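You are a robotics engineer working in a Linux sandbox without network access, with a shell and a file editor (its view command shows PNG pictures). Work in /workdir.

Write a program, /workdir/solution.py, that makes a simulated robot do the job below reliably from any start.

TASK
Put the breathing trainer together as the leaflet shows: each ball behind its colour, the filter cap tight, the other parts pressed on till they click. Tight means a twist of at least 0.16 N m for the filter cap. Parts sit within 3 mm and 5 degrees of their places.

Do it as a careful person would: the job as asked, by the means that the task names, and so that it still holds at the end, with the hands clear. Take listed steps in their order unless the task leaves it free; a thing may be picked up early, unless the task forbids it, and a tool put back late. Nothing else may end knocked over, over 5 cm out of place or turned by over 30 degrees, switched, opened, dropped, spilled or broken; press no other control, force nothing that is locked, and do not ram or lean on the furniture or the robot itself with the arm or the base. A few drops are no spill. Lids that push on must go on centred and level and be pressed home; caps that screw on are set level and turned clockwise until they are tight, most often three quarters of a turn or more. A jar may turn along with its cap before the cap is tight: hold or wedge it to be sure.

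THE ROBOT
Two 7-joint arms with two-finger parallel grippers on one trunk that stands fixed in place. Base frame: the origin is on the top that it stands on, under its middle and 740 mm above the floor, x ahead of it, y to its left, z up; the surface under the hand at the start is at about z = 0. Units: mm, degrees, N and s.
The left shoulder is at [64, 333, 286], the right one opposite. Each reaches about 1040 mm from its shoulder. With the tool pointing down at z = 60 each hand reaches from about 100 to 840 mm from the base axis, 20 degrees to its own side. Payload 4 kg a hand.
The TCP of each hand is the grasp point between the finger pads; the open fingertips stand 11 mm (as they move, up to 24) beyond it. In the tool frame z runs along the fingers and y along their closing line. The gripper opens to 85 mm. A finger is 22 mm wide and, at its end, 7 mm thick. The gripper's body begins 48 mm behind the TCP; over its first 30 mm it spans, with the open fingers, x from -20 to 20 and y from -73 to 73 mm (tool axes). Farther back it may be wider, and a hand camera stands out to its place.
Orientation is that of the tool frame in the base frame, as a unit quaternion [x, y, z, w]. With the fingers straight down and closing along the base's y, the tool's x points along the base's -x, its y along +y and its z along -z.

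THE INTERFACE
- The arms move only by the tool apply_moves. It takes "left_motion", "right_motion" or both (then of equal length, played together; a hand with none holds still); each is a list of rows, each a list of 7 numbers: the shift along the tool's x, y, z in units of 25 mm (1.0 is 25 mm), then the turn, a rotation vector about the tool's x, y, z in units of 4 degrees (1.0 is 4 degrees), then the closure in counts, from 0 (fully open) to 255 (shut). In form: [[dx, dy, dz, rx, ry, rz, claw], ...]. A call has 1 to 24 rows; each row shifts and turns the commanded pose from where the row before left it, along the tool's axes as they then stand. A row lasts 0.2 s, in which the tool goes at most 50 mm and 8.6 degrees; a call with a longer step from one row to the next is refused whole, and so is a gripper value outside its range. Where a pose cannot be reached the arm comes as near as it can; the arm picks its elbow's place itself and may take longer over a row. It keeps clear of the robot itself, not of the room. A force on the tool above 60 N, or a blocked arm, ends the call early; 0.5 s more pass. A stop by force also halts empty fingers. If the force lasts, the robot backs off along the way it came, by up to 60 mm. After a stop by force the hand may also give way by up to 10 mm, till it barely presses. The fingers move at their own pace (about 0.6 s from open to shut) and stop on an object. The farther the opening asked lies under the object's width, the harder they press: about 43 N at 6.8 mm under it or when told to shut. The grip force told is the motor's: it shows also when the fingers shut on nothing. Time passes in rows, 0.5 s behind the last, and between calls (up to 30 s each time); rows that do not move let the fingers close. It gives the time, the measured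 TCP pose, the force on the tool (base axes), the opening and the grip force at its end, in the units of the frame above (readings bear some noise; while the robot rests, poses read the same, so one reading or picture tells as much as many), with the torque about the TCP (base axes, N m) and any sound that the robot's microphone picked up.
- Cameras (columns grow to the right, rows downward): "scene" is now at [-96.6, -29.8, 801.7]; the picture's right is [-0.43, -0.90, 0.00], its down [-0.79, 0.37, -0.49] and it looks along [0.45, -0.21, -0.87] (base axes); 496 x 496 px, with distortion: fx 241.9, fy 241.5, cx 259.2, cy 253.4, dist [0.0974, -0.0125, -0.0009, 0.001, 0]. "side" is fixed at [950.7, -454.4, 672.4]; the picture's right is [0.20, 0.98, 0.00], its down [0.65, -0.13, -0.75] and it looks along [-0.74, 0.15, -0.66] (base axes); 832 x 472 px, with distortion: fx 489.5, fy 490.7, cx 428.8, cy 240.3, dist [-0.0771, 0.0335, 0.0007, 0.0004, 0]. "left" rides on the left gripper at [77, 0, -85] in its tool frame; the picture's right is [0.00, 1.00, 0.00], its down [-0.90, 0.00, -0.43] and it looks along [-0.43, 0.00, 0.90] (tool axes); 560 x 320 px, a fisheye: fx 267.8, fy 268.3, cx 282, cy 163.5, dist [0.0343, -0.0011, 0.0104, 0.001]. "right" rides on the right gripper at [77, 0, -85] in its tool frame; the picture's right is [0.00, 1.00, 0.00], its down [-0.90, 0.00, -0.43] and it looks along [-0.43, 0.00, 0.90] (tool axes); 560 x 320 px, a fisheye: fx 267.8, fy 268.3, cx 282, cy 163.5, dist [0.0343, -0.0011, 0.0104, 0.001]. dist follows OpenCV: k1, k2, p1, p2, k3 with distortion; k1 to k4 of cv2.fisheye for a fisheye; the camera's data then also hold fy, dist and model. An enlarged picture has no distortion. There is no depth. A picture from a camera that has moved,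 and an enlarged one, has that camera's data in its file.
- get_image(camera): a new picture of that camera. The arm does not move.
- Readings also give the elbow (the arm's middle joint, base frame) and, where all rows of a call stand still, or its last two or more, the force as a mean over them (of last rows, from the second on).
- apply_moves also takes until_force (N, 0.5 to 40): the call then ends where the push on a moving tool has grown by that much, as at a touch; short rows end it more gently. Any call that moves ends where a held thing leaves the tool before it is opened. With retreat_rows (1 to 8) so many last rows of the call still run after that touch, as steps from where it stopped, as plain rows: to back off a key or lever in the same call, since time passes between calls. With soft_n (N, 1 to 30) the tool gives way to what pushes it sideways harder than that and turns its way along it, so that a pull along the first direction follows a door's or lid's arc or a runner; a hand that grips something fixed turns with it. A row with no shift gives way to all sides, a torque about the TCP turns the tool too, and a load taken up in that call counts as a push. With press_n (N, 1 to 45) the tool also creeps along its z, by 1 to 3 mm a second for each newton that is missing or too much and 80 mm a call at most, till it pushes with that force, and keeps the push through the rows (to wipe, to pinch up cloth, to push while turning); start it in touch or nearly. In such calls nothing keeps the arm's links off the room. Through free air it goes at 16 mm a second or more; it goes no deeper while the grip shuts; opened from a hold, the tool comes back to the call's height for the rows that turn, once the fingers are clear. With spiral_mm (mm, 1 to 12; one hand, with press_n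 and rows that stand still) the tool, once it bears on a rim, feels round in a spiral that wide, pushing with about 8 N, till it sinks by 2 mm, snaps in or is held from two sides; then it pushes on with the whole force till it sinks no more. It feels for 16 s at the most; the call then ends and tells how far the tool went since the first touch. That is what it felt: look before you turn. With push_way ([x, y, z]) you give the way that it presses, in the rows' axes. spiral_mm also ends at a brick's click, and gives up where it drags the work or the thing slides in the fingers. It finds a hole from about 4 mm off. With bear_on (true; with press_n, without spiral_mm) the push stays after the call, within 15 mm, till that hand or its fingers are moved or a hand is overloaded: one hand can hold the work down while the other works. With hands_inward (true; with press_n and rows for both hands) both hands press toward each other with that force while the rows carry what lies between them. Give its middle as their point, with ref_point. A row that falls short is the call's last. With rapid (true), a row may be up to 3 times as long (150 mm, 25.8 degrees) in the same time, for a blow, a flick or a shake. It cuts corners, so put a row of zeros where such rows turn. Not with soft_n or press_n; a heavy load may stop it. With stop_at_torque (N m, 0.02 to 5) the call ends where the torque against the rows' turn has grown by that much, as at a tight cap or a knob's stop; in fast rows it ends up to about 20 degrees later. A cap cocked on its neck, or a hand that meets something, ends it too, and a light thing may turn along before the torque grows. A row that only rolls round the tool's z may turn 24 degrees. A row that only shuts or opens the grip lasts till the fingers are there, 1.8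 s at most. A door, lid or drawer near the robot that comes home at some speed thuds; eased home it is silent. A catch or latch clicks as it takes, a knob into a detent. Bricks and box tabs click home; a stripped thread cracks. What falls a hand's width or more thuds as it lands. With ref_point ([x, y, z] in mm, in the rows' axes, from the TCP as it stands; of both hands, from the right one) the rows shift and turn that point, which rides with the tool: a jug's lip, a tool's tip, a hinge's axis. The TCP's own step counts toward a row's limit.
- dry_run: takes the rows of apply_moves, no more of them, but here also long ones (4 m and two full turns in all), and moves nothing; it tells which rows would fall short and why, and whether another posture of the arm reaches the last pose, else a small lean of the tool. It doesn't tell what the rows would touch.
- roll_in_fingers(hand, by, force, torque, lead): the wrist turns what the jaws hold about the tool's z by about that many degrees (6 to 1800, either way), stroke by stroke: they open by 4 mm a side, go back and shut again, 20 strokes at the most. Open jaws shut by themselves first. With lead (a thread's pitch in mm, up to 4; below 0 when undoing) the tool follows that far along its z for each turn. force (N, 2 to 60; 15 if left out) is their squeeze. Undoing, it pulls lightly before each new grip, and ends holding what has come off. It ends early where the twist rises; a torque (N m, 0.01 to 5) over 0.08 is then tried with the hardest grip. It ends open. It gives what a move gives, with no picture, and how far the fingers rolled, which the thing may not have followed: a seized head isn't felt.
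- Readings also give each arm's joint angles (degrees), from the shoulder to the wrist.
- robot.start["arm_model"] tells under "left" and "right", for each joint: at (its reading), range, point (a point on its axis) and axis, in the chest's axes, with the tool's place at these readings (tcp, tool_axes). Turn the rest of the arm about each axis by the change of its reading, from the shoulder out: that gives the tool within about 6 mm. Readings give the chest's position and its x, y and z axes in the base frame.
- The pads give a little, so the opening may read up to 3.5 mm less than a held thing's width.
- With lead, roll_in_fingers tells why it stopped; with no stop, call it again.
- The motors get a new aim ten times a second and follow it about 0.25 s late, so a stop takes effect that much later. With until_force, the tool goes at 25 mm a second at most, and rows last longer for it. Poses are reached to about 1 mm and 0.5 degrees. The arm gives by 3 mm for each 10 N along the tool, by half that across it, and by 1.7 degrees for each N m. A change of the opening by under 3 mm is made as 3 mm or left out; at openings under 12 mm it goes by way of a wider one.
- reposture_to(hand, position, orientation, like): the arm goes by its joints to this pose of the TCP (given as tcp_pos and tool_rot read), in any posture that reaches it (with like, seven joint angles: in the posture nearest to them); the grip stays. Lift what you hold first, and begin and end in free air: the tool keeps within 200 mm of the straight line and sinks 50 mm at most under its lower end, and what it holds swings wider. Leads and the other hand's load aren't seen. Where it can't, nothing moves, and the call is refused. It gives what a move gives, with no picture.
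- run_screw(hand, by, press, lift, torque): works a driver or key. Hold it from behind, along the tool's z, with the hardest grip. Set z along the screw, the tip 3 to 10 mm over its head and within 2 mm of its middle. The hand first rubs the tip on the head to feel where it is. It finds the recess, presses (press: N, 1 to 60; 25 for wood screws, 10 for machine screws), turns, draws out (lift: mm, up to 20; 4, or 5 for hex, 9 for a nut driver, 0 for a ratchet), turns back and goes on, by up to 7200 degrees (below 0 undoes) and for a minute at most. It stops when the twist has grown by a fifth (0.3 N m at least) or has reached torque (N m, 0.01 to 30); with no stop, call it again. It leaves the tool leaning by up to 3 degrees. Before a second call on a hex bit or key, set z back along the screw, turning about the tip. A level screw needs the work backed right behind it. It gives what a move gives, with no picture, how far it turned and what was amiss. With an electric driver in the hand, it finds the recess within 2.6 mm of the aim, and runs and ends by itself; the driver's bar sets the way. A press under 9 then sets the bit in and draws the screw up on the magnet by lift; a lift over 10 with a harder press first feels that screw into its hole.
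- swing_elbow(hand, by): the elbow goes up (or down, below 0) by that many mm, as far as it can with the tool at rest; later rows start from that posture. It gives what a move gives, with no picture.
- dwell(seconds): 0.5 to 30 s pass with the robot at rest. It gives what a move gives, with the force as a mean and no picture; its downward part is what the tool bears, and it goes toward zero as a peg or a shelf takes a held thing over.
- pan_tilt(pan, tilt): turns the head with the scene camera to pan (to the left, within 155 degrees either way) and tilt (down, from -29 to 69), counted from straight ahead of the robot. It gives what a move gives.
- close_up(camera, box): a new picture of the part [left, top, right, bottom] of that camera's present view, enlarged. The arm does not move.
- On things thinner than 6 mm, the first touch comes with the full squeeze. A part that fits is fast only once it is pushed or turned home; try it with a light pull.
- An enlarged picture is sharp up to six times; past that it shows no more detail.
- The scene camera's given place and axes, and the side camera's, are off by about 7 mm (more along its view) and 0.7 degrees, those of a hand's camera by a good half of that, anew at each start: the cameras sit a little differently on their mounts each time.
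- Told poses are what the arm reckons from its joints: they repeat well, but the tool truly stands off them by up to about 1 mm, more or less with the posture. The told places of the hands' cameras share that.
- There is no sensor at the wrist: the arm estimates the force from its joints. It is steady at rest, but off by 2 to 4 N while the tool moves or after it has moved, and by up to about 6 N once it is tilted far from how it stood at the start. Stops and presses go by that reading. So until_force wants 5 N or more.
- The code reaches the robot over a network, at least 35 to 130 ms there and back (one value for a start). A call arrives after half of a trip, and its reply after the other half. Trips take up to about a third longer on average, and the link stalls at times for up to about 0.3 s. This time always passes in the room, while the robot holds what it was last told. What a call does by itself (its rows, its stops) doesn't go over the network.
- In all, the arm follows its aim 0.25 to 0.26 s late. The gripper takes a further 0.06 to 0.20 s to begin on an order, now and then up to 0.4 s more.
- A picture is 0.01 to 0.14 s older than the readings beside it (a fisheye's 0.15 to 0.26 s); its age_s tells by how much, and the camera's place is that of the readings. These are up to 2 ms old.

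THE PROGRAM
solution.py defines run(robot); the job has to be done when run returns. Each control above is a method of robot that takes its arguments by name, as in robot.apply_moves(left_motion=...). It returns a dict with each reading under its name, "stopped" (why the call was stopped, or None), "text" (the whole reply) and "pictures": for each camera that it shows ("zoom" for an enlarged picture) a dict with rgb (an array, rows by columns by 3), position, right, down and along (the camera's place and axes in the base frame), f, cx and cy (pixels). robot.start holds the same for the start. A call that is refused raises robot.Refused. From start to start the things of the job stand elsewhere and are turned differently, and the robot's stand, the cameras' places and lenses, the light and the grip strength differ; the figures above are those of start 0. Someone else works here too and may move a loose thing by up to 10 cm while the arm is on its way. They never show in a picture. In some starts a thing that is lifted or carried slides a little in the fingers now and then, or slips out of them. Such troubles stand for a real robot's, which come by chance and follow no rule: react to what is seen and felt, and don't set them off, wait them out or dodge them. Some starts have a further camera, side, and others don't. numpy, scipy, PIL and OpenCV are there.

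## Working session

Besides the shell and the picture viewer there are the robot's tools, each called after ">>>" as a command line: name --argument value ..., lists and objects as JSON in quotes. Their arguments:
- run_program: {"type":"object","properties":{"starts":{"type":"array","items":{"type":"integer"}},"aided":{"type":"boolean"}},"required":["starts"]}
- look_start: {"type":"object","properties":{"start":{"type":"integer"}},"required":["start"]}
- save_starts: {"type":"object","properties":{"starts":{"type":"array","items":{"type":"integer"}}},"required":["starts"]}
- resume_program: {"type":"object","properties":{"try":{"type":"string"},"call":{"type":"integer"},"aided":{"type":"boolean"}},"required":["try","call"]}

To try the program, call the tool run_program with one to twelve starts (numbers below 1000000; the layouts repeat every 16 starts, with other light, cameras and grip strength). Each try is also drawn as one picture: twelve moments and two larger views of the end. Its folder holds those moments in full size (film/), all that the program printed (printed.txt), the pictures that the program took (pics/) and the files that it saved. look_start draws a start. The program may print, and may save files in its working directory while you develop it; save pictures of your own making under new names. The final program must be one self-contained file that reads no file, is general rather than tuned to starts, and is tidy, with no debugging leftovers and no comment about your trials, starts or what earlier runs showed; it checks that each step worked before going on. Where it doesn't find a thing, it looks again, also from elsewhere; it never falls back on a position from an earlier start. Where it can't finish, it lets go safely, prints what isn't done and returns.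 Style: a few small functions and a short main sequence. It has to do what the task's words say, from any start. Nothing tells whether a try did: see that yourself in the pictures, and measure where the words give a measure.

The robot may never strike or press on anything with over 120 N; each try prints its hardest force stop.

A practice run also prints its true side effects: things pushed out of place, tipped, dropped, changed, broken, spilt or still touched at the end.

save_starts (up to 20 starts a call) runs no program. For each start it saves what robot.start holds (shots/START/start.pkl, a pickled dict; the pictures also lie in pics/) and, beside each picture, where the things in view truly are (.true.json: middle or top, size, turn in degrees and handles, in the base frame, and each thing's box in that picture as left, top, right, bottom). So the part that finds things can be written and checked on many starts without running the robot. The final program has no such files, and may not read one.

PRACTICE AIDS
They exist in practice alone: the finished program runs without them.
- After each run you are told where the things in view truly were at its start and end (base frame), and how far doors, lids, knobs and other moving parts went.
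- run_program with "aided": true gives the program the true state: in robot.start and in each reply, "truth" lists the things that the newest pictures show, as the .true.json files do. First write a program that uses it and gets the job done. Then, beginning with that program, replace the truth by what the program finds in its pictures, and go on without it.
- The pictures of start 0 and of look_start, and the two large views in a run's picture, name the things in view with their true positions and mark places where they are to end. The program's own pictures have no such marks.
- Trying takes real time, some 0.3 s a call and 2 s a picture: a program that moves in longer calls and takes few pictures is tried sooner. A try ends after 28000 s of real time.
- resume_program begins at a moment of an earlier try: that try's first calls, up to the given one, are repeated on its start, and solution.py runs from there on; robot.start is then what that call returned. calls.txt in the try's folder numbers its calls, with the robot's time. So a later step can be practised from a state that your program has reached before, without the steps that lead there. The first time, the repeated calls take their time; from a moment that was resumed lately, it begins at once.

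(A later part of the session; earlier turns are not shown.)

```bash
cd /workdir; for d in runs/01[2-7]*; do echo == $d; grep -E "MOVED|LOST|EXC|screw|thud|crack|reach|left the|slip|blocked" $d/log.txt | grep -v "^  open.*thud" | cut -c1-200; grep -E "miss ([3-9]|[0-9][0-9]+)\." $d/log.txt | cut -c1-150; grep snap $d/log.txt | awk '{printf "%s ",$1}'; echo; grep "in hand" $d/log.txt | tr -d '\n' | sed 's/in hand//g; s/  */ /g'; echo; done
```

```text
== runs/012_start1
  screw lean 0 span 320
MOVED [553.0, -469.0, 11.0] [543.0, -445.0, 11.0]
MOVED [543.0, -445.0, 11.0] [527.0, -402.0, 11.0]
  survey H150.0 L5.0 c0.8 miss 139.9 57.8 [-14.8 -37.8 380.1] w 85.3 0.1 F [ 0.5 -0.9 -0.6] Tz 0.06 el 705
press35 press26 press26 press26 press35 press26 press35 press18 
 [-0.4 -0.2 0.4] 0 [-0.3 -0.9 -0.3] 0 [ 0.3 -1. 0.3] 0 [-0.4 0.2 -0.7] 0 [ 0. -0.1 -0. ] 1 [ 1.3 -0.4 0.1] 1 [ 1. -0.3 -0.8] 1 [ 0.5 -0.1 1.3] 0 [ 1. -0.4 -0.5] 0 [-0. -0.6 1.2] 0 [ 0.7 -1.4 -0.3] 0 [ 0.3 -0.9 0.4] 1 [-0.3 -0.7 0.6] 0
== runs/012_start10
  screw lean 16 span 128
  survey H150.0 L5.0 c0.8 miss 141.1 60.5 [-14.6 -36.1 379.1] w 85.3 0.0 F [-0.4 -0.1  2.8] Tz -0.04 el 705
press26 press44 press26 press26 press35 press26 press35 press35 
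 [ 0.4 0. -0.3] 1 [ 0.5 -0.2 0.4] 0 [ 0.1 0.6 -0.5] 1 [ 0.1 -0.4 -0.7] 1 [-0. -0.2 -0.2] 1 [-0.3 0.2 -0.3] 0 [ 0.2 -0.2 -0.3] 1 [ 0.5 -0.6 0.3] 0 [-0.7 0.6 -0.7] 0 [0. 0.2 0.5] 0 [-0.1 -0.3 0.7] 0 [ 0.6 0.2 -0.1] 0 [0.4 0.1 0. ] 0
== runs/012_start13
MOVED [391.0, -394.0, 22.0] [362.0, -342.0, 22.0]
MOVED [362.0, -342.0, 22.0] [356.0, -330.0, 22.0]
  screw lean 28 span 160
  survey H150.0 L5.0 c0.8 miss 141.1 57.2 [-14.2 -36.7 378.3] w 85.1 0.0 F [0.4 0.6 0.2] Tz -0.02 el 703
press26 press26 press18 press35 press26 press26 press18 
 [0.4 0.5 0.2] 0 [-0.7 -0.2 -0.5] 1 [-1. 0.4 0.2] 1 [-0. 0.3 -0.3] 1 [ 0.2 -1. -0.4] 1 [ 0.3 -0.5 0.1] 1 [-0.2 0.1 -0.3] 0 [-0.5 0.4 -0.2] 2 [-0. 0.1 -0.1] 0 [-0.1 -0.7 -0.4] 0 [-0.4 0.3 0.5] 0 [0.5 0.2 0.2] 1 [-0.2 0.8 0.1] 1
== runs/012_start3
  screw lean 0 span 320
  survey H315.0 L10.0 c0.1 miss 17.4 44.9 [ 296.7 -571.1  370.3] w 85.2 0.1 F [ 1.9  1.1 -0.8] Tz 0.03 el 638
  survey H150.0 L5.0 c0.8 miss 141.1 60.5 [-14.6 -36.2 377.9] w 85.2 0.0 F [ 0.8 -0.2 -0.5] Tz -0.14 el 669
press18 press35 press35 press35 press26 press18 press26 press26 
 [-0.4 -0.2 0.6] 0 [-0.5 -0.6 0.2] 1 [ 0.1 -0.4 -0.3] 1 [-0.2 0.9 -0.4] 0 [-0.9 0.8 -0.5] 0 [ 0. 0.1 -0.6] 1 [ 0.2 0.3 -0.1] 0 [-0.7 -0.3 -0. ] 1 [0.4 0.2 0.1] 1 [ 0. -0.3 0.1] 1 [-0.2 0.4 -0.1] 0 [ 0.3 -0.8 0.3] 0 [0.5 0.1 0.1] 1
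== runs/012_start4
  screw lean 28 span 80
  survey H210.0 L5.0 c0.8 miss 140.3 59.9 [-14.7  37.3 378.7] w 85.2 0.0 F [ 1.4 -1.  -0.7] Tz 0.09 el 705
press35 press26 press26 press35 press35 press26 press44 press35 
 [0.3 0.3 0.6] 0 [-0.4 0.5 0.3] 0 [ 0.2 -0.1 -0.1] 0 [-0.4 0.8 -0.7] 0 [-0.5 0.7 -0.1] 0 [-0.4 0.1 -0.6] 0 [0.2 0.8 0.1] 1 [ 0.8 0.1 -0.3] 1 [ 0.1 0.4 -0.4] 1 [0.9 0.1 0.6] 0 [0.1 0.5 0.8] 0 [-0.4 -0.8 -0. ] 0 [-0. -0.3 0.1] 0
== runs/012_start6
  screw lean 24 span 160
  survey H150.0 L5.0 c0.8 miss 140.9 58.4 [-13.8 -37.4 378.9] w 85.1 0.1 F [ 0.   0.1 -0.6] Tz 0.1 el 697
press26 press26 press26 press44 press26 press35 press18 
 [-1.3 -0.1 0.1] 0 [-0.1 -0.9 -0.2] 0 [-0.2 -0.4 -0.4] 0 [-0.9 1.6 -0.6] 1 [-0.5 -0. 0.1] 0 [0.6 0.1 0.5] 1 [-0.4 -0.5 -0.2] 1 [-0. 0.1 -0. ] 1 [-0.2 0.4 -0.1] 0 [ 0.1 -0. 0.6] 0 [-0.4 0.3 0.9] 0 [-0.4 -0.2 0.7] 0 [ 0.7 -0.7 0.5] 0
```

```bash
cd /workdir; f(){ sed -e 's/stopped in row \([0-9]*\) .*/STOP\1/' | cut -c1-190; }; sed -n '/^air pipe/,/^ribbed/p' runs/012_start13/log.txt | grep -v "~" | f; echo; sed -n '/^air pipe/,/^ribbed/p' runs/012_start6/log.txt | grep -v "~" | f| grep -E "press|near|end|lean"; echo;  sed -n '/^filter cap/,/^clear/p' runs/012_start13/log.txt | f | grep -v "~.*filter cap.*at [hs]e"; grep -h stroke runs/012_start{1,3,4}/log.txt | f | awk '$2>900'; grep -B3 -A3 MOVED runs/012_start1/log.txt | f
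```

```text
air pipe lean [5.] head 0.0 300.0 cost 0.0 0.5
  hover miss 0.8 357.3 [ 398.1 -318.7  169.9] w 85.1 0.0 F [0.2 0.8 0.2] Tz 0.09 el 682
  down miss 0.6 360.8 [ 398.6 -318.7  100. ] w 34.6 0.1 F [-0.4  1.1  0.5] Tz 0.08 el 658
  grip 362.2 [ 398.5 -318.8  100.1] w 18.8 40.4 F [-0.4  1.2  0.4] Tz 0.09 el 658
  over miss 0.8 366.3 [ 282.6 -331.3  160.2] w 18.8 39.1 F [-1.8  1.1  1.2] Tz 0.1 el 704
   in hand [-0.   0.1 -0.1] 0
  near want [ 282.5 -331.9  119.6] 367.3 [ 282.4 -331.7  132.1] w 18.8 40.4 F [ 0.  -0.7  1.6] Tz 0.05 el 701
  press10 369.5 [ 282.8 -331.9  121.2] w 18.8 39.8 F [-2.2  1.5  8.6] Tz -0.01 el 697
  press18 370.8 [ 283.1 -332.   121.1] w 18.8 40.1 F [-3.1  1.7 17.9] Tz -0.01 el 696
  press26 372.2 [ 283.7 -332.3  120.8] w 18.8 40.3 F [-2.1  0.9 24.7] Tz -0.01 el 696
  press35 373.6 [ 284.3 -332.5  116.4] w 18.8 39.9 F [-2.6  0.  28.5] Tz 0.04 el 696
  press44 375.6 [ 284.6 -332.8  106.3] w 18.5 30.6 F [-1.8 -0.3 27.2] Tz -0.06 el 692
  open 377.8 [ 284.5 -332.8  106.7] w 31.7 0.1 F [-1.1  0.2  0.7] Tz -0.1 el 692
   end [('trainer base', [229.0, -289.0, 17.0], 0.0, -61.0, 0), ('air pipe', [282.0, -331.0, 74.0], 21.0, -106.0, 0)]
top bridge lean [5.] head -19.0 -61.0 cost 0.0 1.1
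  hover miss 1.6 382.8 [ 548.7 -508.2  104.7] w 84.8 0.5 F [0.7 0.2 2.2] Tz 0.15 el 579
  down miss 0.6 386.1 [ 548.  -507.9   33.2] w 54.1 0.0 F [-0.4 -0.9 -0.4] Tz 0.04 el 546
  grip 388.0 [ 548.4 -507.6   33.6] w 38.0 29.7 F [-0.7 -0.3  0.8] Tz 0.07 el 546
  over miss 1.4 392.6 [ 253.  -276.6  188. ] w 38.0 30.3 F [-0.3  0.6 -0.4] Tz 0.06 el 705
   in hand [-0.1 -0.7 -0.4] 0
  near want [ 252.5 -277.8  150.6] 393.7 [ 252.5 -278.   161.8] w 38.0 29.5 F [-0.6 -0.1  0.3] Tz -0.06 el 706
  press10 395.9 [ 253.2 -277.5  151.8] w 38.0 29.1 F [-2.2  1.7 10.5] Tz -0.04 el 706
  press18 397.2 [ 253.4 -277.7  151.7] w 38.0 29.9 F [-3.4  4.  19.9] Tz -0.05 el 707
  press26 398.8 [ 253.7 -277.6  151.5] w 38.0 29.8 F [-5.2  2.5 26.3] Tz -0.04 el 706
  press35 400.1 [ 253.7 -277.9  149.1] w 38.0 30.3 F [-5.3  3.7 31.8] Tz -0.02 el 705 heard: snap
  open 402.1 [ 253.5 -278.   149.9] w 50.2 0.0 F [-0.3  0.6  0.1] Tz -0.1 el 706 heard: pop
   end [('trainer base', [230.0, -289.0, 17.0], 0.0, -61.0, 0), ('top bridge', [253.0, -276.0, 130.0], 119.0, -61.0, 0)]
ribbed connector lean [10.] head 330.0 30.0 cost 0.0 5.6

air pipe lean [0.] head 30.0 280.0 cost 0.0 0.8
  near want [ 290.3 -323.   119.1] 363.3 [ 290.5 -322.7  132.1] w 18.8 33.9 F [-0.3  0.9 -0.6] Tz -0.05 el 703
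  press10 365.5 [ 291.  -322.9  120.8] w 18.8 34.1 F [-0.5 -1.5  9.5] Tz 0.02 el 700
  press18 366.8 [ 291.3 -322.9  120.7] w 18.8 33.4 F [-1.6 -1.3 17.7] Tz 0.0 el 699
  press26 368.1 [ 291.3 -322.8  119.8] w 18.8 33.9 F [-1.7 -2.1 24.8] Tz 0.0 el 699
  press35 369.5 [ 291.3 -323.2  112.9] w 18.8 33.8 F [-1.4 -2.9 24.9] Tz -0.04 el 698
  press44 370.8 [ 291.2 -322.7  102. ] w 18.5 33.0 F [-3.4 -0.7 32.7] Tz 0.09 el 695
   end [('air pipe', [290.0, -323.0, 74.0], 21.0, -154.0, 0), ('trainer base', [257.0, -265.0, 17.0], 0.0, -83.0, 0)]
top bridge lean [0.] head -49.0 -83.0 cost 0.1 0.8
  near want [ 282.8 -261.9  149.6] 386.8 [ 282.9 -261.4  160.4] w 38.1 36.9 F [0.1 0.4 0.4] Tz 0.0 el 706
  press10 388.9 [ 283.3 -261.5  150.8] w 38.1 37.1 F [-0.4  0.3  9.7] Tz 0.0 el 704
  press18 390.3 [ 283.4 -261.7  150.7] w 38.1 37.1 F [-1.7  1.5 18.2] Tz -0.02 el 705
  press26 391.6 [ 283.6 -261.6  150.6] w 38.1 37.3 F [-3.1  1.3 24.2] Tz -0.03 el 705
  press35 392.9 [ 283.8 -261.5  150.5] w 38.1 36.9 F [-4.9  0.9 34.9] Tz -0.04 el 705
  press44 394.3 [ 283.4 -261.6  148.6] w 38.1 37.0 F [-7.3  0.4 42.7] Tz 0.04 el 705 heard: snap, snap
   end [('trainer base', [256.0, -265.0, 17.0], 0.0, -83.0, 0), ('top bridge', [282.0, -262.0, 128.0], 117.0, -83.0, 0)]
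ribbed connector lean [10.] head 0.0 10.0 cost 0.0 2.4

filter cap lean [15.] head 320.0 350.0 cost 0.0 0.9
  hover miss 0.9 92.9 [ 393.6 -396.6  102.7] w 85.1 0.1 F [-0.8  0.7 -1. ] Tz -0.06 el 647
      ~ filter cap [362.0, -342.0, 22.0] 64.0 0 at hover filter cap None
MOVED [391.0, -394.0, 22.0] [362.0, -342.0, 22.0]
filter cap lean [15.] head 260.0 350.0 cost 2.7 0.9
  hover miss 0.7 96.8 [ 361.3 -345.9  102.9] w 85.1 0.1 F [ 1.   0.4 -0.8] Tz -0.04 el 677
      ~ filter cap [356.0, -330.0, 22.0] 64.0 0 at hover filter cap None
MOVED [362.0, -342.0, 22.0] [356.0, -330.0, 22.0]
filter cap lean [15.] head 250.0 350.0 cost 11.1 0.9
  hover miss 0.3 98.6 [ 354.8 -333.4  103.3] w 85.1 0.0 F [ 0.   0.4 -0.3] Tz -0.08 el 683
  down miss 0.7 101.6 [ 354.5 -332.9   33.4] w 55.1 0.0 F [-0.7 -0.5  0.3] Tz -0.05 el 642
  grip 103.5 [ 354.8 -333.3   33.6] w 38.9 29.9 F [ 0.  -1.5  0.3] Tz -0.08 el 642
  over miss 0.8 108.3 [ 237.4 -353.6  111.1] w 38.9 30.1 F [-0.2  1.2  0.5] Tz 0.09 el 690
   in hand [-0.7 -0.2 -0.5] 1
  near want [ 237.3 -353.    59.6] 109.4 [ 236.5 -353.2   84.5] w 38.9 29.7 F [ 0.4 -0.2 -1. ] Tz 0.07 el 678
  press 112.8 [ 238.5 -353.    59.9] w 38.9 29.4 F [-0.7  1.8 10. ] Tz 0.14 el 664
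  screw lean 28 span 160
  stroke 159 127.6 [ 234.8 -359.4   58.9] w 38.9 35.8 F [ 6.   0.1 22.5] Tz -0.13 el 642
  stroke 319 142.2 [ 234.  -359.1   58. ] w 38.9 33.1 F [ 1.9 -1.8 19.6] Tz -0.09 el 643
  stroke 479 157.6 [ 233.9 -359.4   56.7] w 38.3 28.8 F [ 2.9 -2.7 19.2] Tz -0.06 el 642
  stroke 639 172.5 [ 234.1 -360.    55.7] w 38.9 34.7 F [-0.6 -4.  24.2] Tz -0.13 el 641
  stroke 799 187.4 [ 233.3 -360.2   55.1] w 38.3 32.8 F [-2.4 -5.7 19.1] Tz 0.04 el 640
  stroke 959 202.7 [ 233.6 -360.    53.6] w 38.0 29.4 F [-3.5 -5.3 19.9] Tz -0.11 el 639
  stroke 1117 217.6 [ 234.2 -356.    48.5] w 38.9 34.5 F [ 3.2  2.7 20.7] Tz 0.39 el 633
  stroke 1119 228.2 [ 235.7 -346.4   53.3] w 38.9 34.9 F [0.1 0.3 0.3] Tz 0.05 el 639 STOP2
  open 229.4 [ 235.7 -346.3   53.3] w 50.8 0.0 F [0.  0.  0.5] Tz 0.04 el 639
      ~ filter cap [233.0, -353.0, 42.0] 165.0 0 at after filter cap None
   end [('filter cap', [233.0, -353.0, 42.0], 20.0, 165.0, 0), ('trainer base', [229.0, -290.0, 17.0], 0.0, -61.0, 0)]
clear tube lean [10.] head 30.0 30.0 cost 0.0 0.1
  stroke 960 172.1 [ 320.  -365.5   52.1] w 38.9 40.9 F [-1.9 -1.9 20.4] Tz 0.08 el 621
  stroke 1069 190.8 [ 320.2 -365.1   51. ] w 38.3 39.7 F [-0.9 -1.  -0.3] Tz -0.05 el 665 STOP15
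  stroke 959 182.9 [ 373.8 -342.4   49.4] w 38.8 46.6 F [-4.2  0.4 19.1] Tz -0.03 el 639
  stroke 1085 202.5 [ 376.2 -341.4   51.2] w 38.4 46.9 F [-0.2 -0.2 -1.2] Tz -0.1 el 650 STOP17
  stroke 948 262.8 [169.8 302.2  53.5] w 38.8 45.5 F [ 2.   0.4 19.6] Tz 0.16 el 640
  stroke 1028 273.0 [169.6 303.2  54.2] w 38.8 45.1 F [ 1.5  3.3 20.3] Tz 0.19 el 640
  stroke 1068 283.1 [172.6 306.3  53.7] w 38.4 34.6 F [0.8 2.3 1.6] Tz 0.19 el 639 STOP6
top bridge lean [0.] head -63.0 -30.0 cost 0.0 0.8
  hover miss 1.2 330.9 [ 552.5 -469.5  101.6] w 84.8 0.1 F [-0.1 -1.9  1.7] Tz 0.16 el 608
      ~ top bridge [543.0, -445.0, 11.0] -63.0 0 at hover top bridge None
MOVED [553.0, -469.0, 11.0] [543.0, -445.0, 11.0]
top bridge lean [0.] head -63.0 -30.0 cost 0.0 0.8
  hover miss 0.6 332.6 [ 543.2 -445.4  103. ] w 84.8 0.1 F [ 1.4 -0.1  0.3] Tz 0.03 el 618
      ~ top bridge [527.0, -402.0, 11.0] -64.0 0 at hover top bridge None
MOVED [543.0, -445.0, 11.0] [527.0, -402.0, 11.0]
top bridge lean [0.] head -64.0 -30.0 cost 0.0 0.8
  hover miss 0.2 334.5 [ 527.1 -402.   102.4] w 84.8 0.0 F [ 2.8 -2.1  1.8] Tz 0.06 el 627
  down miss 0.9 338.1 [ 527.3 -402.7   32.2] w 54.0 0.1 F [ 1.1 -2.5  2. ] Tz 0.13 el 594
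```

```bash
cd /workdir && ls -la && cat motion.py && cat exp3.py
```

```text
total 84
drwxr-xr-x  6 agent agent  4096 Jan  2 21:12 .
drwxr-xr-x 22 root  root   4096 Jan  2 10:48 ..
-rw-r--r--  1 agent agent  5356 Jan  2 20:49 exp1.py
-rw-r--r--  1 agent agent  1165 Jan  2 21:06 exp2.py
-rw-r--r--  1 agent agent  9076 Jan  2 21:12 exp3.py
-rw-r--r--  1 agent agent   879 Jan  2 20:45 kin.py
-rw-r--r--  1 agent agent  1979 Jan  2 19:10 lib0.py
-rw-r--r--  1 agent agent   586 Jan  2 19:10 mont.py
-rw-r--r--  1 agent agent  6911 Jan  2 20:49 motion.py
drwxr-xr-x  2 agent agent  4096 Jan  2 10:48 pics
drwxr-xr-x 18 agent agent  4096 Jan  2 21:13 runs
drwxr-xr-x 18 agent agent  4096 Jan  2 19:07 shots
-rw-r--r--  1 agent agent 15987 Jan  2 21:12 solution.py
drwxr-xr-x  3 agent agent  4096 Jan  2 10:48 start0
import numpy as np
import cv2
from scipy.spatial.transform import Rotation as Rot

UP = np.array([0., 0., 1.])
SHOULDER = {'left': np.array([60., 330., 286.]), 'right': np.array([60., -330., 286.])}
UPPER_ARM, FOREARM, WRIST = 420.8, 314.3, 309.5


def flat(deg):
    a = np.radians(deg)
    return np.stack([np.cos(a), np.sin(a), 0 * a], -1)


def bearing(v):
    return np.degrees(np.arctan2(v[..., 1], v[..., 0]))


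def wrap(deg):
    return (deg + 180) % 360 - 180


def norm(v):
    return np.linalg.norm(v, axis=-1)


def unit(v):
    return v / (norm(v)[..., None] + 1e-12)


def dot(a, b):
    return (a * b).sum(-1)


def tool_axes(heading, lean):
    h, a = flat(np.asarray(heading, float)), np.radians(lean)[..., None]
    x, z = np.cos(a) * h - np.sin(a) * UP, -np.sin(a) * h - np.cos(a) * UP
    return np.stack([x, np.cross(z, x), z], -1)


def tip_length(width):
    return np.sqrt(57.15 ** 2 - (width / 2 - 4.9) ** 2) - 32.8


def hand_balls(width):
    """The hand as balls (x, y, z, radius) in the tool frame."""
    w, tip = width / 2, tip_length(width)
    balls = []
    for s in (-1, 1):
        for x in (-7.5, 0, 7.5):
            balls += [(x, s * (w + 3.5), tip - d, 3.6) for d in (3.6, 10, 17)]
            balls += [(x * .7, s * (w + 6), tip - d, 6.5) for d in (24, 32)]
        balls += [(0, s * (w + 12), tip - 45, 15), (0, s * (w / 2 + 33), -42, 16), (0, s * 53, -64, 20), (0, s * 22, -68, 20)]
        balls += [(60, s * 25, -155, 26)]
    balls += [(0, 0, -68, 20), (78, 0, -93, 26), (-47, 0, -85, 22), (-47, 0, -105, 22)]
    balls += [(0, 0, z, 42) for z in (-112, -140)] + [(0, 0, z, 48) for z in (-180, -220, -265, -310)]
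    return np.array(balls, float)


def gap_post(P, at, radius, top):
    side, above = norm(P[..., :2] - np.asarray(at)[:2]) - radius, P[..., 2] - top
    return np.hypot(side.clip(0), above.clip(0)) + np.maximum(side, above).clip(None, 0)


def gap_box(P, at, yaw, half):
    d = P - at
    q = np.abs(np.stack([d @ flat(yaw), d @ flat(yaw + 90), d[..., 2]], -1)) - half
    return norm(q.clip(0)) + q.max(-1).clip(None, 0)


def gap_rod(P, a, b, radius):
    a, b = np.asarray(a, float), np.asarray(b, float)
    t = (dot(P - a, b - a) / dot(b - a, b - a)).clip(0, 1)
    return norm(P - a - t[..., None] * (b - a)) - radius


def gap_leaflet(P, at, yaw):
    back = (P - at) @ flat(yaw + 90)
    return np.maximum(gap_box(P, at, yaw, (210, 97, 265)), P[..., 2] * .57 - (back + 97) * .82)


def joint_room(side, p, R):
    """How far (mm or degrees) the poses are from the arm's limits with its elbow up, and the elbow's place."""
    S = SHOULDER[side]
    W = p - WRIST * R[..., 2]
    d, u = norm(W - S), unit(W - S)
    along = ((UPPER_ARM ** 2 - FOREARM ** 2 + d * d) / (2 * d)).clip(-UPPER_ARM, UPPER_ARM)
    E = S + u * along[..., None] + unit(UP - u * u[..., 2:]) * np.sqrt(UPPER_ARM ** 2 - along ** 2)[..., None]
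    f = unit(W - E)
    bend = np.degrees(np.arccos(dot(f, R[..., 2]).clip(-1, 1)))
    roll = np.degrees(np.abs(np.arctan2(dot(f, R[..., 1]), dot(f, R[..., 0]))))
    inward = np.degrees(np.arcsin(dot(np.cross(f, R[..., 2]), unit(np.cross(UP, u))).clip(-1, 1)))
    return np.min([d - 246, 725 - d, 2 * (114 - bend), 2 * (inward - 5), 168 - roll], 0), E


def clearance(side, p, R, width, things):
    """The least gap between the hand at these poses and the robot itself, and between it and the things."""
    balls = hand_balls(width)
    P = p[..., None, :] + np.einsum('...ij,kj->...ki', R, balls[:, :3])
    S, E = SHOULDER[side], joint_room(side, p, R)[1]
    own = [gap_post(P, S, 50, 335), gap_rod(P, S, E[..., None, :], 48), gap_post(P, (0, 0), 55, 70),
           gap_box(P, np.zeros(3), 0., (75, 30, 130)), gap_rod(P, (0, 0, 120), (-170, 0, 700), 22)]
    rest = [gap(P, *shape) for gap, *shape in things] + [P[..., 2] * 10 - 9 * balls[:, 3] + 20]
    return (np.min(own, 0) - balls[:, 3]).min(-1), (np.min(rest, 0) - balls[:, 3]).min(-1)


def pose_cost(side, p, R, width, things):
    own, rest = clearance(side, p, R, width, things)
    room = joint_room(side, p, R)[0]
    return 10 * (np.exp(-room.clip(-100) / 8) + np.exp((8 - own) / 6) + np.exp((3 - rest) / 3))


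class Hand:
    def __init__(self, robot, side):
        self.robot, self.side, self.claw = robot, side, 0
        self.note(robot.start)

    def note(self, reply):
        self.reply = reply
        self.p = np.array(reply[self.side + '_tcp_pos'])
        self.R = Rot.from_quat(reply[self.side + '_tool_rot']).as_matrix()
        self.width = reply[self.side + '_width']
        self.force = np.array(reply[self.side + '_ft_force'])
        return reply

    def rows(self, path, step=45., turn=8.):
        rows, p0, R0 = [], self.p, self.R
        for p, R in path:
            w = Rot.from_matrix(R0.T @ R).as_rotvec()
            n = int(max(norm(p - p0) / step, np.degrees(norm(w)) / turn)) + 1
            for i in range(n):
                Ri = R0 @ Rot.from_rotvec(w * i / n).as_matrix()
                rows.append([*(Ri.T @ (p - p0) / n / 25), *(np.degrees(w) / n / 4), self.claw])
            p0, R0 = p, R
        return np.array(rows).tolist()

    def send(self, rows, **how):
        for i in range(0, len(rows), 24):
            reply = self.note(self.robot.apply_moves(**{self.side + '_motion': rows[i:i + 24]}, **how))
            if reply['stopped']:
                break
        return reply

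    def still(self, n=1, **how):
        return self.send([[0, 0, 0, 0, 0, 0, self.claw]] * n, **how)

    def go(self, p, R=None, step=45., **how):
        return self.send(self.rows([(p, self.R if R is None else R)], step), **how)

    def grip(self, width):
        self.claw = int(np.clip(255 * (1 - width / 85), 0, 255))
        return self.still(2)

    def polar(self, p, R):
        """A pose as the wrist's bearing and distance from the shoulder, the height, the heading and the lean."""
        w = p - WRIST * R[:, 2] - SHOULDER[self.side]
        heading = bearing(R[:, 1]) + 90
        lean = np.degrees(np.arcsin(-R[:, 2] @ flat(heading)))
        return np.array([bearing(w), norm(w[:2]), p[2], wrap(heading - bearing(w)), lean])

    def arc(self, a, b):
        """Poses between two polar ones: round the shoulder, with the wrist's roll inside its range."""
        n = int(max(np.abs(b - a) * [(a[1] + b[1]) / 114 / 40, 1 / 40, 1 / 40, 0, 1 / 7]) + abs(b[0] + b[3] - a[0] - a[3]) / 7.5) + 1
        q = a + (b - a) * np.linspace(0, 1, n + 1)[1:, None]
        R = tool_axes(q[:, 0] + q[:, 3], q[:, 4])
        p = SHOULDER[self.side] + flat(q[:, 0]) * q[:, 1:2] + WRIST * R[..., 2]
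        p[:, 2] = q[:, 2]
        return p, R

    def travel(self, p, R, height):
        start, goal = self.p + UP * max(0, height - self.p[2]), p + UP * max(0, height - p[2])
        path = [(start, self.R), *zip(*self.arc(self.polar(start, self.R), self.polar(goal, R))), (p, R)]
        return self.send(self.rows(path))


import re, json
CAM=np.array([77.,0,-85])
STUB={'red ball':(-58,26),'yellow ball':(-16,26),'green ball':(26,26),'pipe':(62,26),'well':(58,-28)}
PART={'air filter':(22,13,11,24),'filter cap':(39,9,19.5,44),'clear tube':(32,75,16,105),'air pipe':(19,75,9.5,105),'top bridge':(38,10,19,22),
 'ribbed connector':(23,22,11.5,50),'mouthpiece':(18,24,14,35),'dust cap':(24,3,12,17),'red ball':(25,5,12.5,25),'green ball':(25,5,12.5,25),'yellow ball':(25,5,12.5,25)}
def run(robot):
    LOG=open('log.txt','w'); META=[]
    def log(*a): print(*a,file=LOG,flush=True)
    T=robot.start['truth']
    def get(T,n): return [t for t in T if t['name']==n and (n!='clear tube' or t['foot_top_z'][0]<5)][0]
    side='left' if get(T,'trainer base')['centre'][1]>0 else 'right'; sg=1 if side=='right' else -1
    h=Hand(robot,side); o=Hand(robot,'left' if side=='right' else 'right')
    q=o.polar(o.p+UP*120,o.R); q2=q.copy(); q2[1]=290; q2[2]=500;q2[0]=np.clip(q[0],-30,30)
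    o.send(o.rows([(o.p+UP*120,o.R),*zip(*o.arc(q,q2))]))
    W={}
    def keep(r,tag):
        T=r['truth']; names={t['name'] for t in T}
        for n in names:
            new=[t for t in T if t['name']==n]
            for t in new:
                if n in W and min(norm(np.array(t['centre'])-u['centre']) for u in W[n])>4: log('      ~',n,t['centre'],t['yaw'],t['tilt'],'at',tag,r.get('t'))
            W[n]=new
        META.append(dict(tag=tag,truth=T,p=h.p.tolist(),R=h.R.tolist(),w=h.width,side=side)); json.dump(META,open('meta.json','w'))
        return [t for v in W.values() for t in v]
    def shot(P,size,tag):
        c=robot.start['pictures'][side]; d=h.R.T@(P-h.p)-CAM; v=np.array([d[1],d@[-.903,0,-.43],d@[-.43,0,.903]])
        th=np.arctan2(np.hypot(*v[:2]),v[2]); uv=np.array([c['cx'],c['cy']])+c['f']*th*(1+.034*th*th)*unit(v[:2]); k=np.arctan(size/2/norm(d))*c['f']
        return keep(robot.close_up(camera=side,box=[int(max(0,uv[0]-k)),int(max(0,uv[1]-k)),int(min(560,uv[0]+k)),int(min(320,uv[1]+k))]),tag)
    def say(tag):
        r=h.reply; extra=[l[:70] for l in r['text'].split('\n') if not re.match(r'(t:|left_|right_|chest|head|\w+ joints allow)',l)]
        log(f'  {tag}',r['t'],h.p,'w',h.width,r[side+'_grasp_force'],'F',h.force,'Tz',r[side+'_ft_torque'][2],'el',int(r[side+'_elbow'][2]),*extra)
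    def things(T,skip):
        out=[]
        for t in T:
            c=np.array(t['centre']);s=np.array(t['size'])
            if t is skip: continue
            if t['name']=='leaflet': out.append((gap_leaflet,c*[1,1,0],t['yaw']))
            elif t['name'] in('trainer base','ball rest','top bridge'): out.append((gap_box,c*[1,1,0],t['yaw'],(s[0]/2,s[1]/2,{'trainer base':20,'ball rest':8}.get(t['name'],t['foot_top_z'][1]))))
            else: out.append((gap_post,c,s[0]/2,t['foot_top_z'][1]))
        return out
    def look_at(P,dist,size,tag,heading,lean,floor):
        H,L=np.meshgrid(np.arange(0,360,15.),np.arange(-45,31,5.)); R=tool_axes(H,L)
        ray=R@[-.27,0,.963]; p=P-ray*dist-R@CAM
        line=P-ray[...,None,:]*np.linspace(0,dist,8)[:,None]
        c=pose_cost(side,p,R,85,[])+(wrap(H-heading)/40)**2+((L-lean)/10)**2+(floor-p[...,2]).clip(0)+(90-gap_post(line,SHOULDER[side],50,335).min(-1)).clip(0)/10
        i=np.unravel_index(c.argmin(),c.shape); h.claw=0;h.travel(p[i],R[i],floor); h.still(1); say(f'{tag} H{H[i]} L{L[i]} c{c[i]:.1f} miss {norm(h.p-p[i]):.1f}')
        return shot(P,size,tag)
    c=robot.start['pictures']['scene'];k=c['f']*.45
    keep(robot.close_up(camera='scene',box=[int(c['cx']-k),int(c['cy']-k),int(c['cx']+k),int(c['cy']+k)]),'scene')
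    B=np.array(get(T,'trainer base')['centre']); a0=bearing(B-SHOULDER[side])
    for dh,L in ((0,-15),(-110,-15),(-70,15),(70,15),(110,-15),(0,15)): look_at(B,330,210,'cal',a0+dh,L,200)
    for r,az in ((230,-50),(230,10),(230,70),(200,125),(450,70),(450,30),(450,-10),(450,-50)):
        T=look_at((SHOULDER[side]+r*flat(sg*az))*[1,1,0]+UP*30,460,360,'survey',sg*az,10 if r<300 else -35,320)
    def seat(T,xy):
        b=get(T,'trainer base');return np.array(b['centre'])*[1,1,0]+flat(b['yaw'])*xy[0]+flat(b['yaw']+90)*xy[1],b['yaw']
    def tcp(foot,R,w,tip):
        s=np.abs(R[...,2,0]); c=-R[...,2,2]
        hold=foot+UP*(tip+11*s+8*c)[...,None]
        return hold-R[...,2]*(tip_length(w)-8)
    def screw(T,goal):
        obs=things([t for t in T if t['name'] not in('filter cap','air filter')],None)
        H=bearing(goal-SHOULDER[side])+np.arange(160,-161,-8.); best=None
        for L in range(0,31,4):
            R=tool_axes(H,L+0*H); ok=pose_cost(side,tcp(goal,R,39,9),R,54,obs)<12
            runs=np.split(np.arange(len(H)),np.flatnonzero(~ok)); run=max([r[ok[r]] for r in runs],key=len)
            if best is None or len(run)>len(best[1])*1.3: best=L,run,R[run]
        L,run,R=best; log('  screw lean',L,'span',8*len(run)-8); turned=0
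        for k in range(30):
            foot=goal+UP*(-min(turned,1080)/180); P=tcp(foot,R,39,9)
            h.grip(52); a,b=h.polar(h.p,h.R),h.polar(P[0],R[0])
            if k==0: h.send(h.rows([(h.p+UP*45,h.R)])); h.travel(P[0],R[0],100)
            else: h.send(h.rows(list(zip(P[n::-1],R[n::-1]))[1:],turn=8.5))
            h.go(P[0],R[0]); h.grip(31); down=(h.R.T@-UP).tolist(); h.still(3,press_n=20,push_way=down)
            dz=h.p[2]-P[0][2]; H0=bearing(h.R[:,1])
            h.send(h.rows(list(zip(P[1:]+UP*dz,R[1:])),turn=8.5),press_n=20,push_way=down,stop_at_torque=.4)
            d=(H0-bearing(h.R[:,1])+5)%360-5; turned+=d; n=min(len(R)-1,int(round(d/8))); say('stroke %d'%turned)
            if h.reply['stopped'] and (turned>950 or k>20): break
    def step(n,xy,z,entry):
        w,tip,rad,H=PART[n]
        for attempt in range(3):
            T=[t for v in W.values() for t in v]; t=get(T,n); foot=np.array([*t['centre'][:2],t['centre'][2]-H/2]); goal,byaw=seat(T,xy); goal[2]=z
            obs=things(T,t)
            leans=np.arange(-35,36,5.)[:,None]
            hp=(t['yaw']+np.array([0,180.]) if n=='top bridge' else np.arange(0,360,10.))[None]+0*leans
            hq=hp+byaw-t['yaw'] if n=='top bridge' else hp
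            Rp,Rq=tool_axes(hp,leans+0*hp),tool_axes(hq,leans+0*hp)
            cp=pose_cost(side,tcp(foot,Rp,w,tip),Rp,w+16,obs); cq=pose_cost(side,tcp(goal,Rq,w,tip),Rq,w+10,obs)
            if n=='top bridge':
                i,j=np.unravel_index(np.argmin(cp+cq+(leans/10)**2),cp.shape);k=j
            else:
                i=np.argmin(cp.min(1)+cq.min(1)+(leans[:,0]/10)**2);j=cp[i].argmin();k=cq[i].argmin()
            log(n,'lean',leans[i],'head',hp[i,j],hq[i,k],'cost',cp[i,j].round(1),cq[i,k].round(1))
            R1,R2=Rp[i,j],Rq[i,k]; p1=tcp(foot,R1,w,tip); p2=tcp(goal,R2,w,tip)
            h.claw=0
            h.travel(p1+UP*70,R1,190); say('hover miss %.1f'%norm(h.p-p1-UP*70))
            t2=get(shot(foot+UP*H/2,200 if n=='top bridge' else 130,'hover '+n),n)
            if norm(np.array(t2['centre'])-t['centre'])<2: break
            log('MOVED',t['centre'],t2['centre'])
        h.claw=int(255*(1-(w+16)/85));h.go(p1+UP*60,R1);h.still(1);h.go(p1,R1,step=20); say('down miss %.1f'%norm(h.p-p1)); h.grip(w-8); say('grip')
        off=h.R.T@(foot-h.p); off[1]=0
        p2=goal-R2@off
        h.travel(p2+UP*(entry+30),R2,170+tip); say('over miss %.1f'%norm(h.p-p2-UP*(entry+30)))
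        shot(goal+UP*(entry+30+H/2),200 if n=='top bridge' else 120 if H>100 else 70,'held '+n)
        T=shot(goal,230,'seat '+n); tt=min([t for t in T if t['name']==n],key=lambda t:norm(np.array(t['centre'])-h.p))
        err=np.array(tt['centre'])-UP*H/2-(h.p+h.R@off); log('   in hand',err.round(1),tt['tilt'])
        if h.width<w-4: log('LOST'); return False
        if norm(err)>1.5: off+=h.R.T@err
        goal,byaw=seat(T,xy); goal[2]=z; p2=goal-R2@off
        h.go(p2+UP*(entry+3),R2); say('near want %s'%p2.round(1))
        down=(h.R.T@-UP).tolist()
        if n=='air filter': h.go(p2+UP,R2,step=4,until_force=8); say('touch')
        elif n=='filter cap':
            h.go(p2+UP*10,R2,step=5,until_force=10);h.still(8,press_n=10,push_way=down); say('press'); screw(T,goal)
        elif 'ball' not in n:
            for f in (10,18,26,35,44):
                h.still(8 if f==10 else 4,press_n=f,push_way=down); say('press%d'%f)
                if 'snap' in h.reply['text']: break
        h.grip(w+12); say('open'); h.go(h.p+UP*60)
        T=shot(goal*[1,1,.5],230,'after '+n); b=get(T,'trainer base')
        log('   end',[(t['name'],t['centre'],t['foot_top_z'][0],t['yaw'],t['tilt']) for t in T if t['name'] in(n,'trainer base')])
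        return True
    steps=[('air filter',STUB['well'],24,10),('filter cap',STUB['well'],26,22)]+[('clear tube',STUB[b],20,10) for b in ('red ball','yellow ball','green ball')]
    steps+=[(b,STUB[b],120,-2) for b in ('red ball','yellow ball','green ball')]
    steps+=[('air pipe',STUB['pipe'],20,10),('top bridge',(0,26),117,8),('ribbed connector',STUB['well'],52,12),('mouthpiece',STUB['well'],92,10),('dust cap',STUB['well'],114,12)]
    for s in steps:
        try: step(*s)
        except Exception as e: log('EXC',repr(e))
    h.go(h.p+UP*80)
```

```bash
cd /workdir && ls runs && ls runs/012_start1 && ls runs/012_start1/pics | head -80 && nproc && free -g && python -c "import cv2, scipy, numpy; print(cv2.__version__, scipy.__version__, numpy.__version__)"
```

```text
002_start0
003_start0
004_start0
005_start0
006_start0
007_start0
008_start0
009_start0
010_start0
011_start0
012_start1
012_start10
012_start13
012_start3
012_start4
012_start6
calls.txt
film
film.png
log.txt
meta.json
pics
printed.txt
solution.py
000_left.json
000_left.png
000_right.json
000_right.png
000_scene.json
000_scene.png
000_side.json
000_side.png
002_zoom.json
002_zoom.png
007_zoom.json
007_zoom.png
011_zoom.json
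011_zoom.png
014_zoom.json
014_zoom.png
019_zoom.json
019_zoom.png
023_zoom.json
023_zoom.png
027_zoom.json
027_zoom.png
031_zoom.json
031_zoom.png
035_zoom.json
035_zoom.png
039_zoom.json
039_zoom.png
042_zoom.json
042_zoom.png
046_zoom.json
046_zoom.png
049_zoom.json
049_zoom.png
053_zoom.json
053_zoom.png
056_zoom.json
056_zoom.png
059_zoom.json
059_zoom.png
066_zoom.json
066_zoom.png
067_zoom.json
067_zoom.png
073_zoom.json
073_zoom.png
075_zoom.json
075_zoom.png
083_zoom.json
083_zoom.png
084_zoom.json
084_zoom.png
131_zoom.json
131_zoom.png
133_zoom.json
133_zoom.png
140_zoom.json
140_zoom.png
141_zoom.json
141_zoom.png
149_zoom.json
149_zoom.png
152_zoom.json
152_zoom.png
158_zoom.json
158_zoom.png
159_zoom.json
159_zoom.png
167_zoom.json
167_zoom.png
170_zoom.json
170_zoom.png
176_zoom.json
176_zoom.png
177_zoom.json
177_zoom.png
185_zoom.json
185_zoom.png
187_zoom.json
187_zoom.png
2
               total        used        free      shared  buff/cache   available
Mem:               3           0           3           0           0           3
Swap:              0           0           0
4.12.0 1.16.1 2.3.5
```

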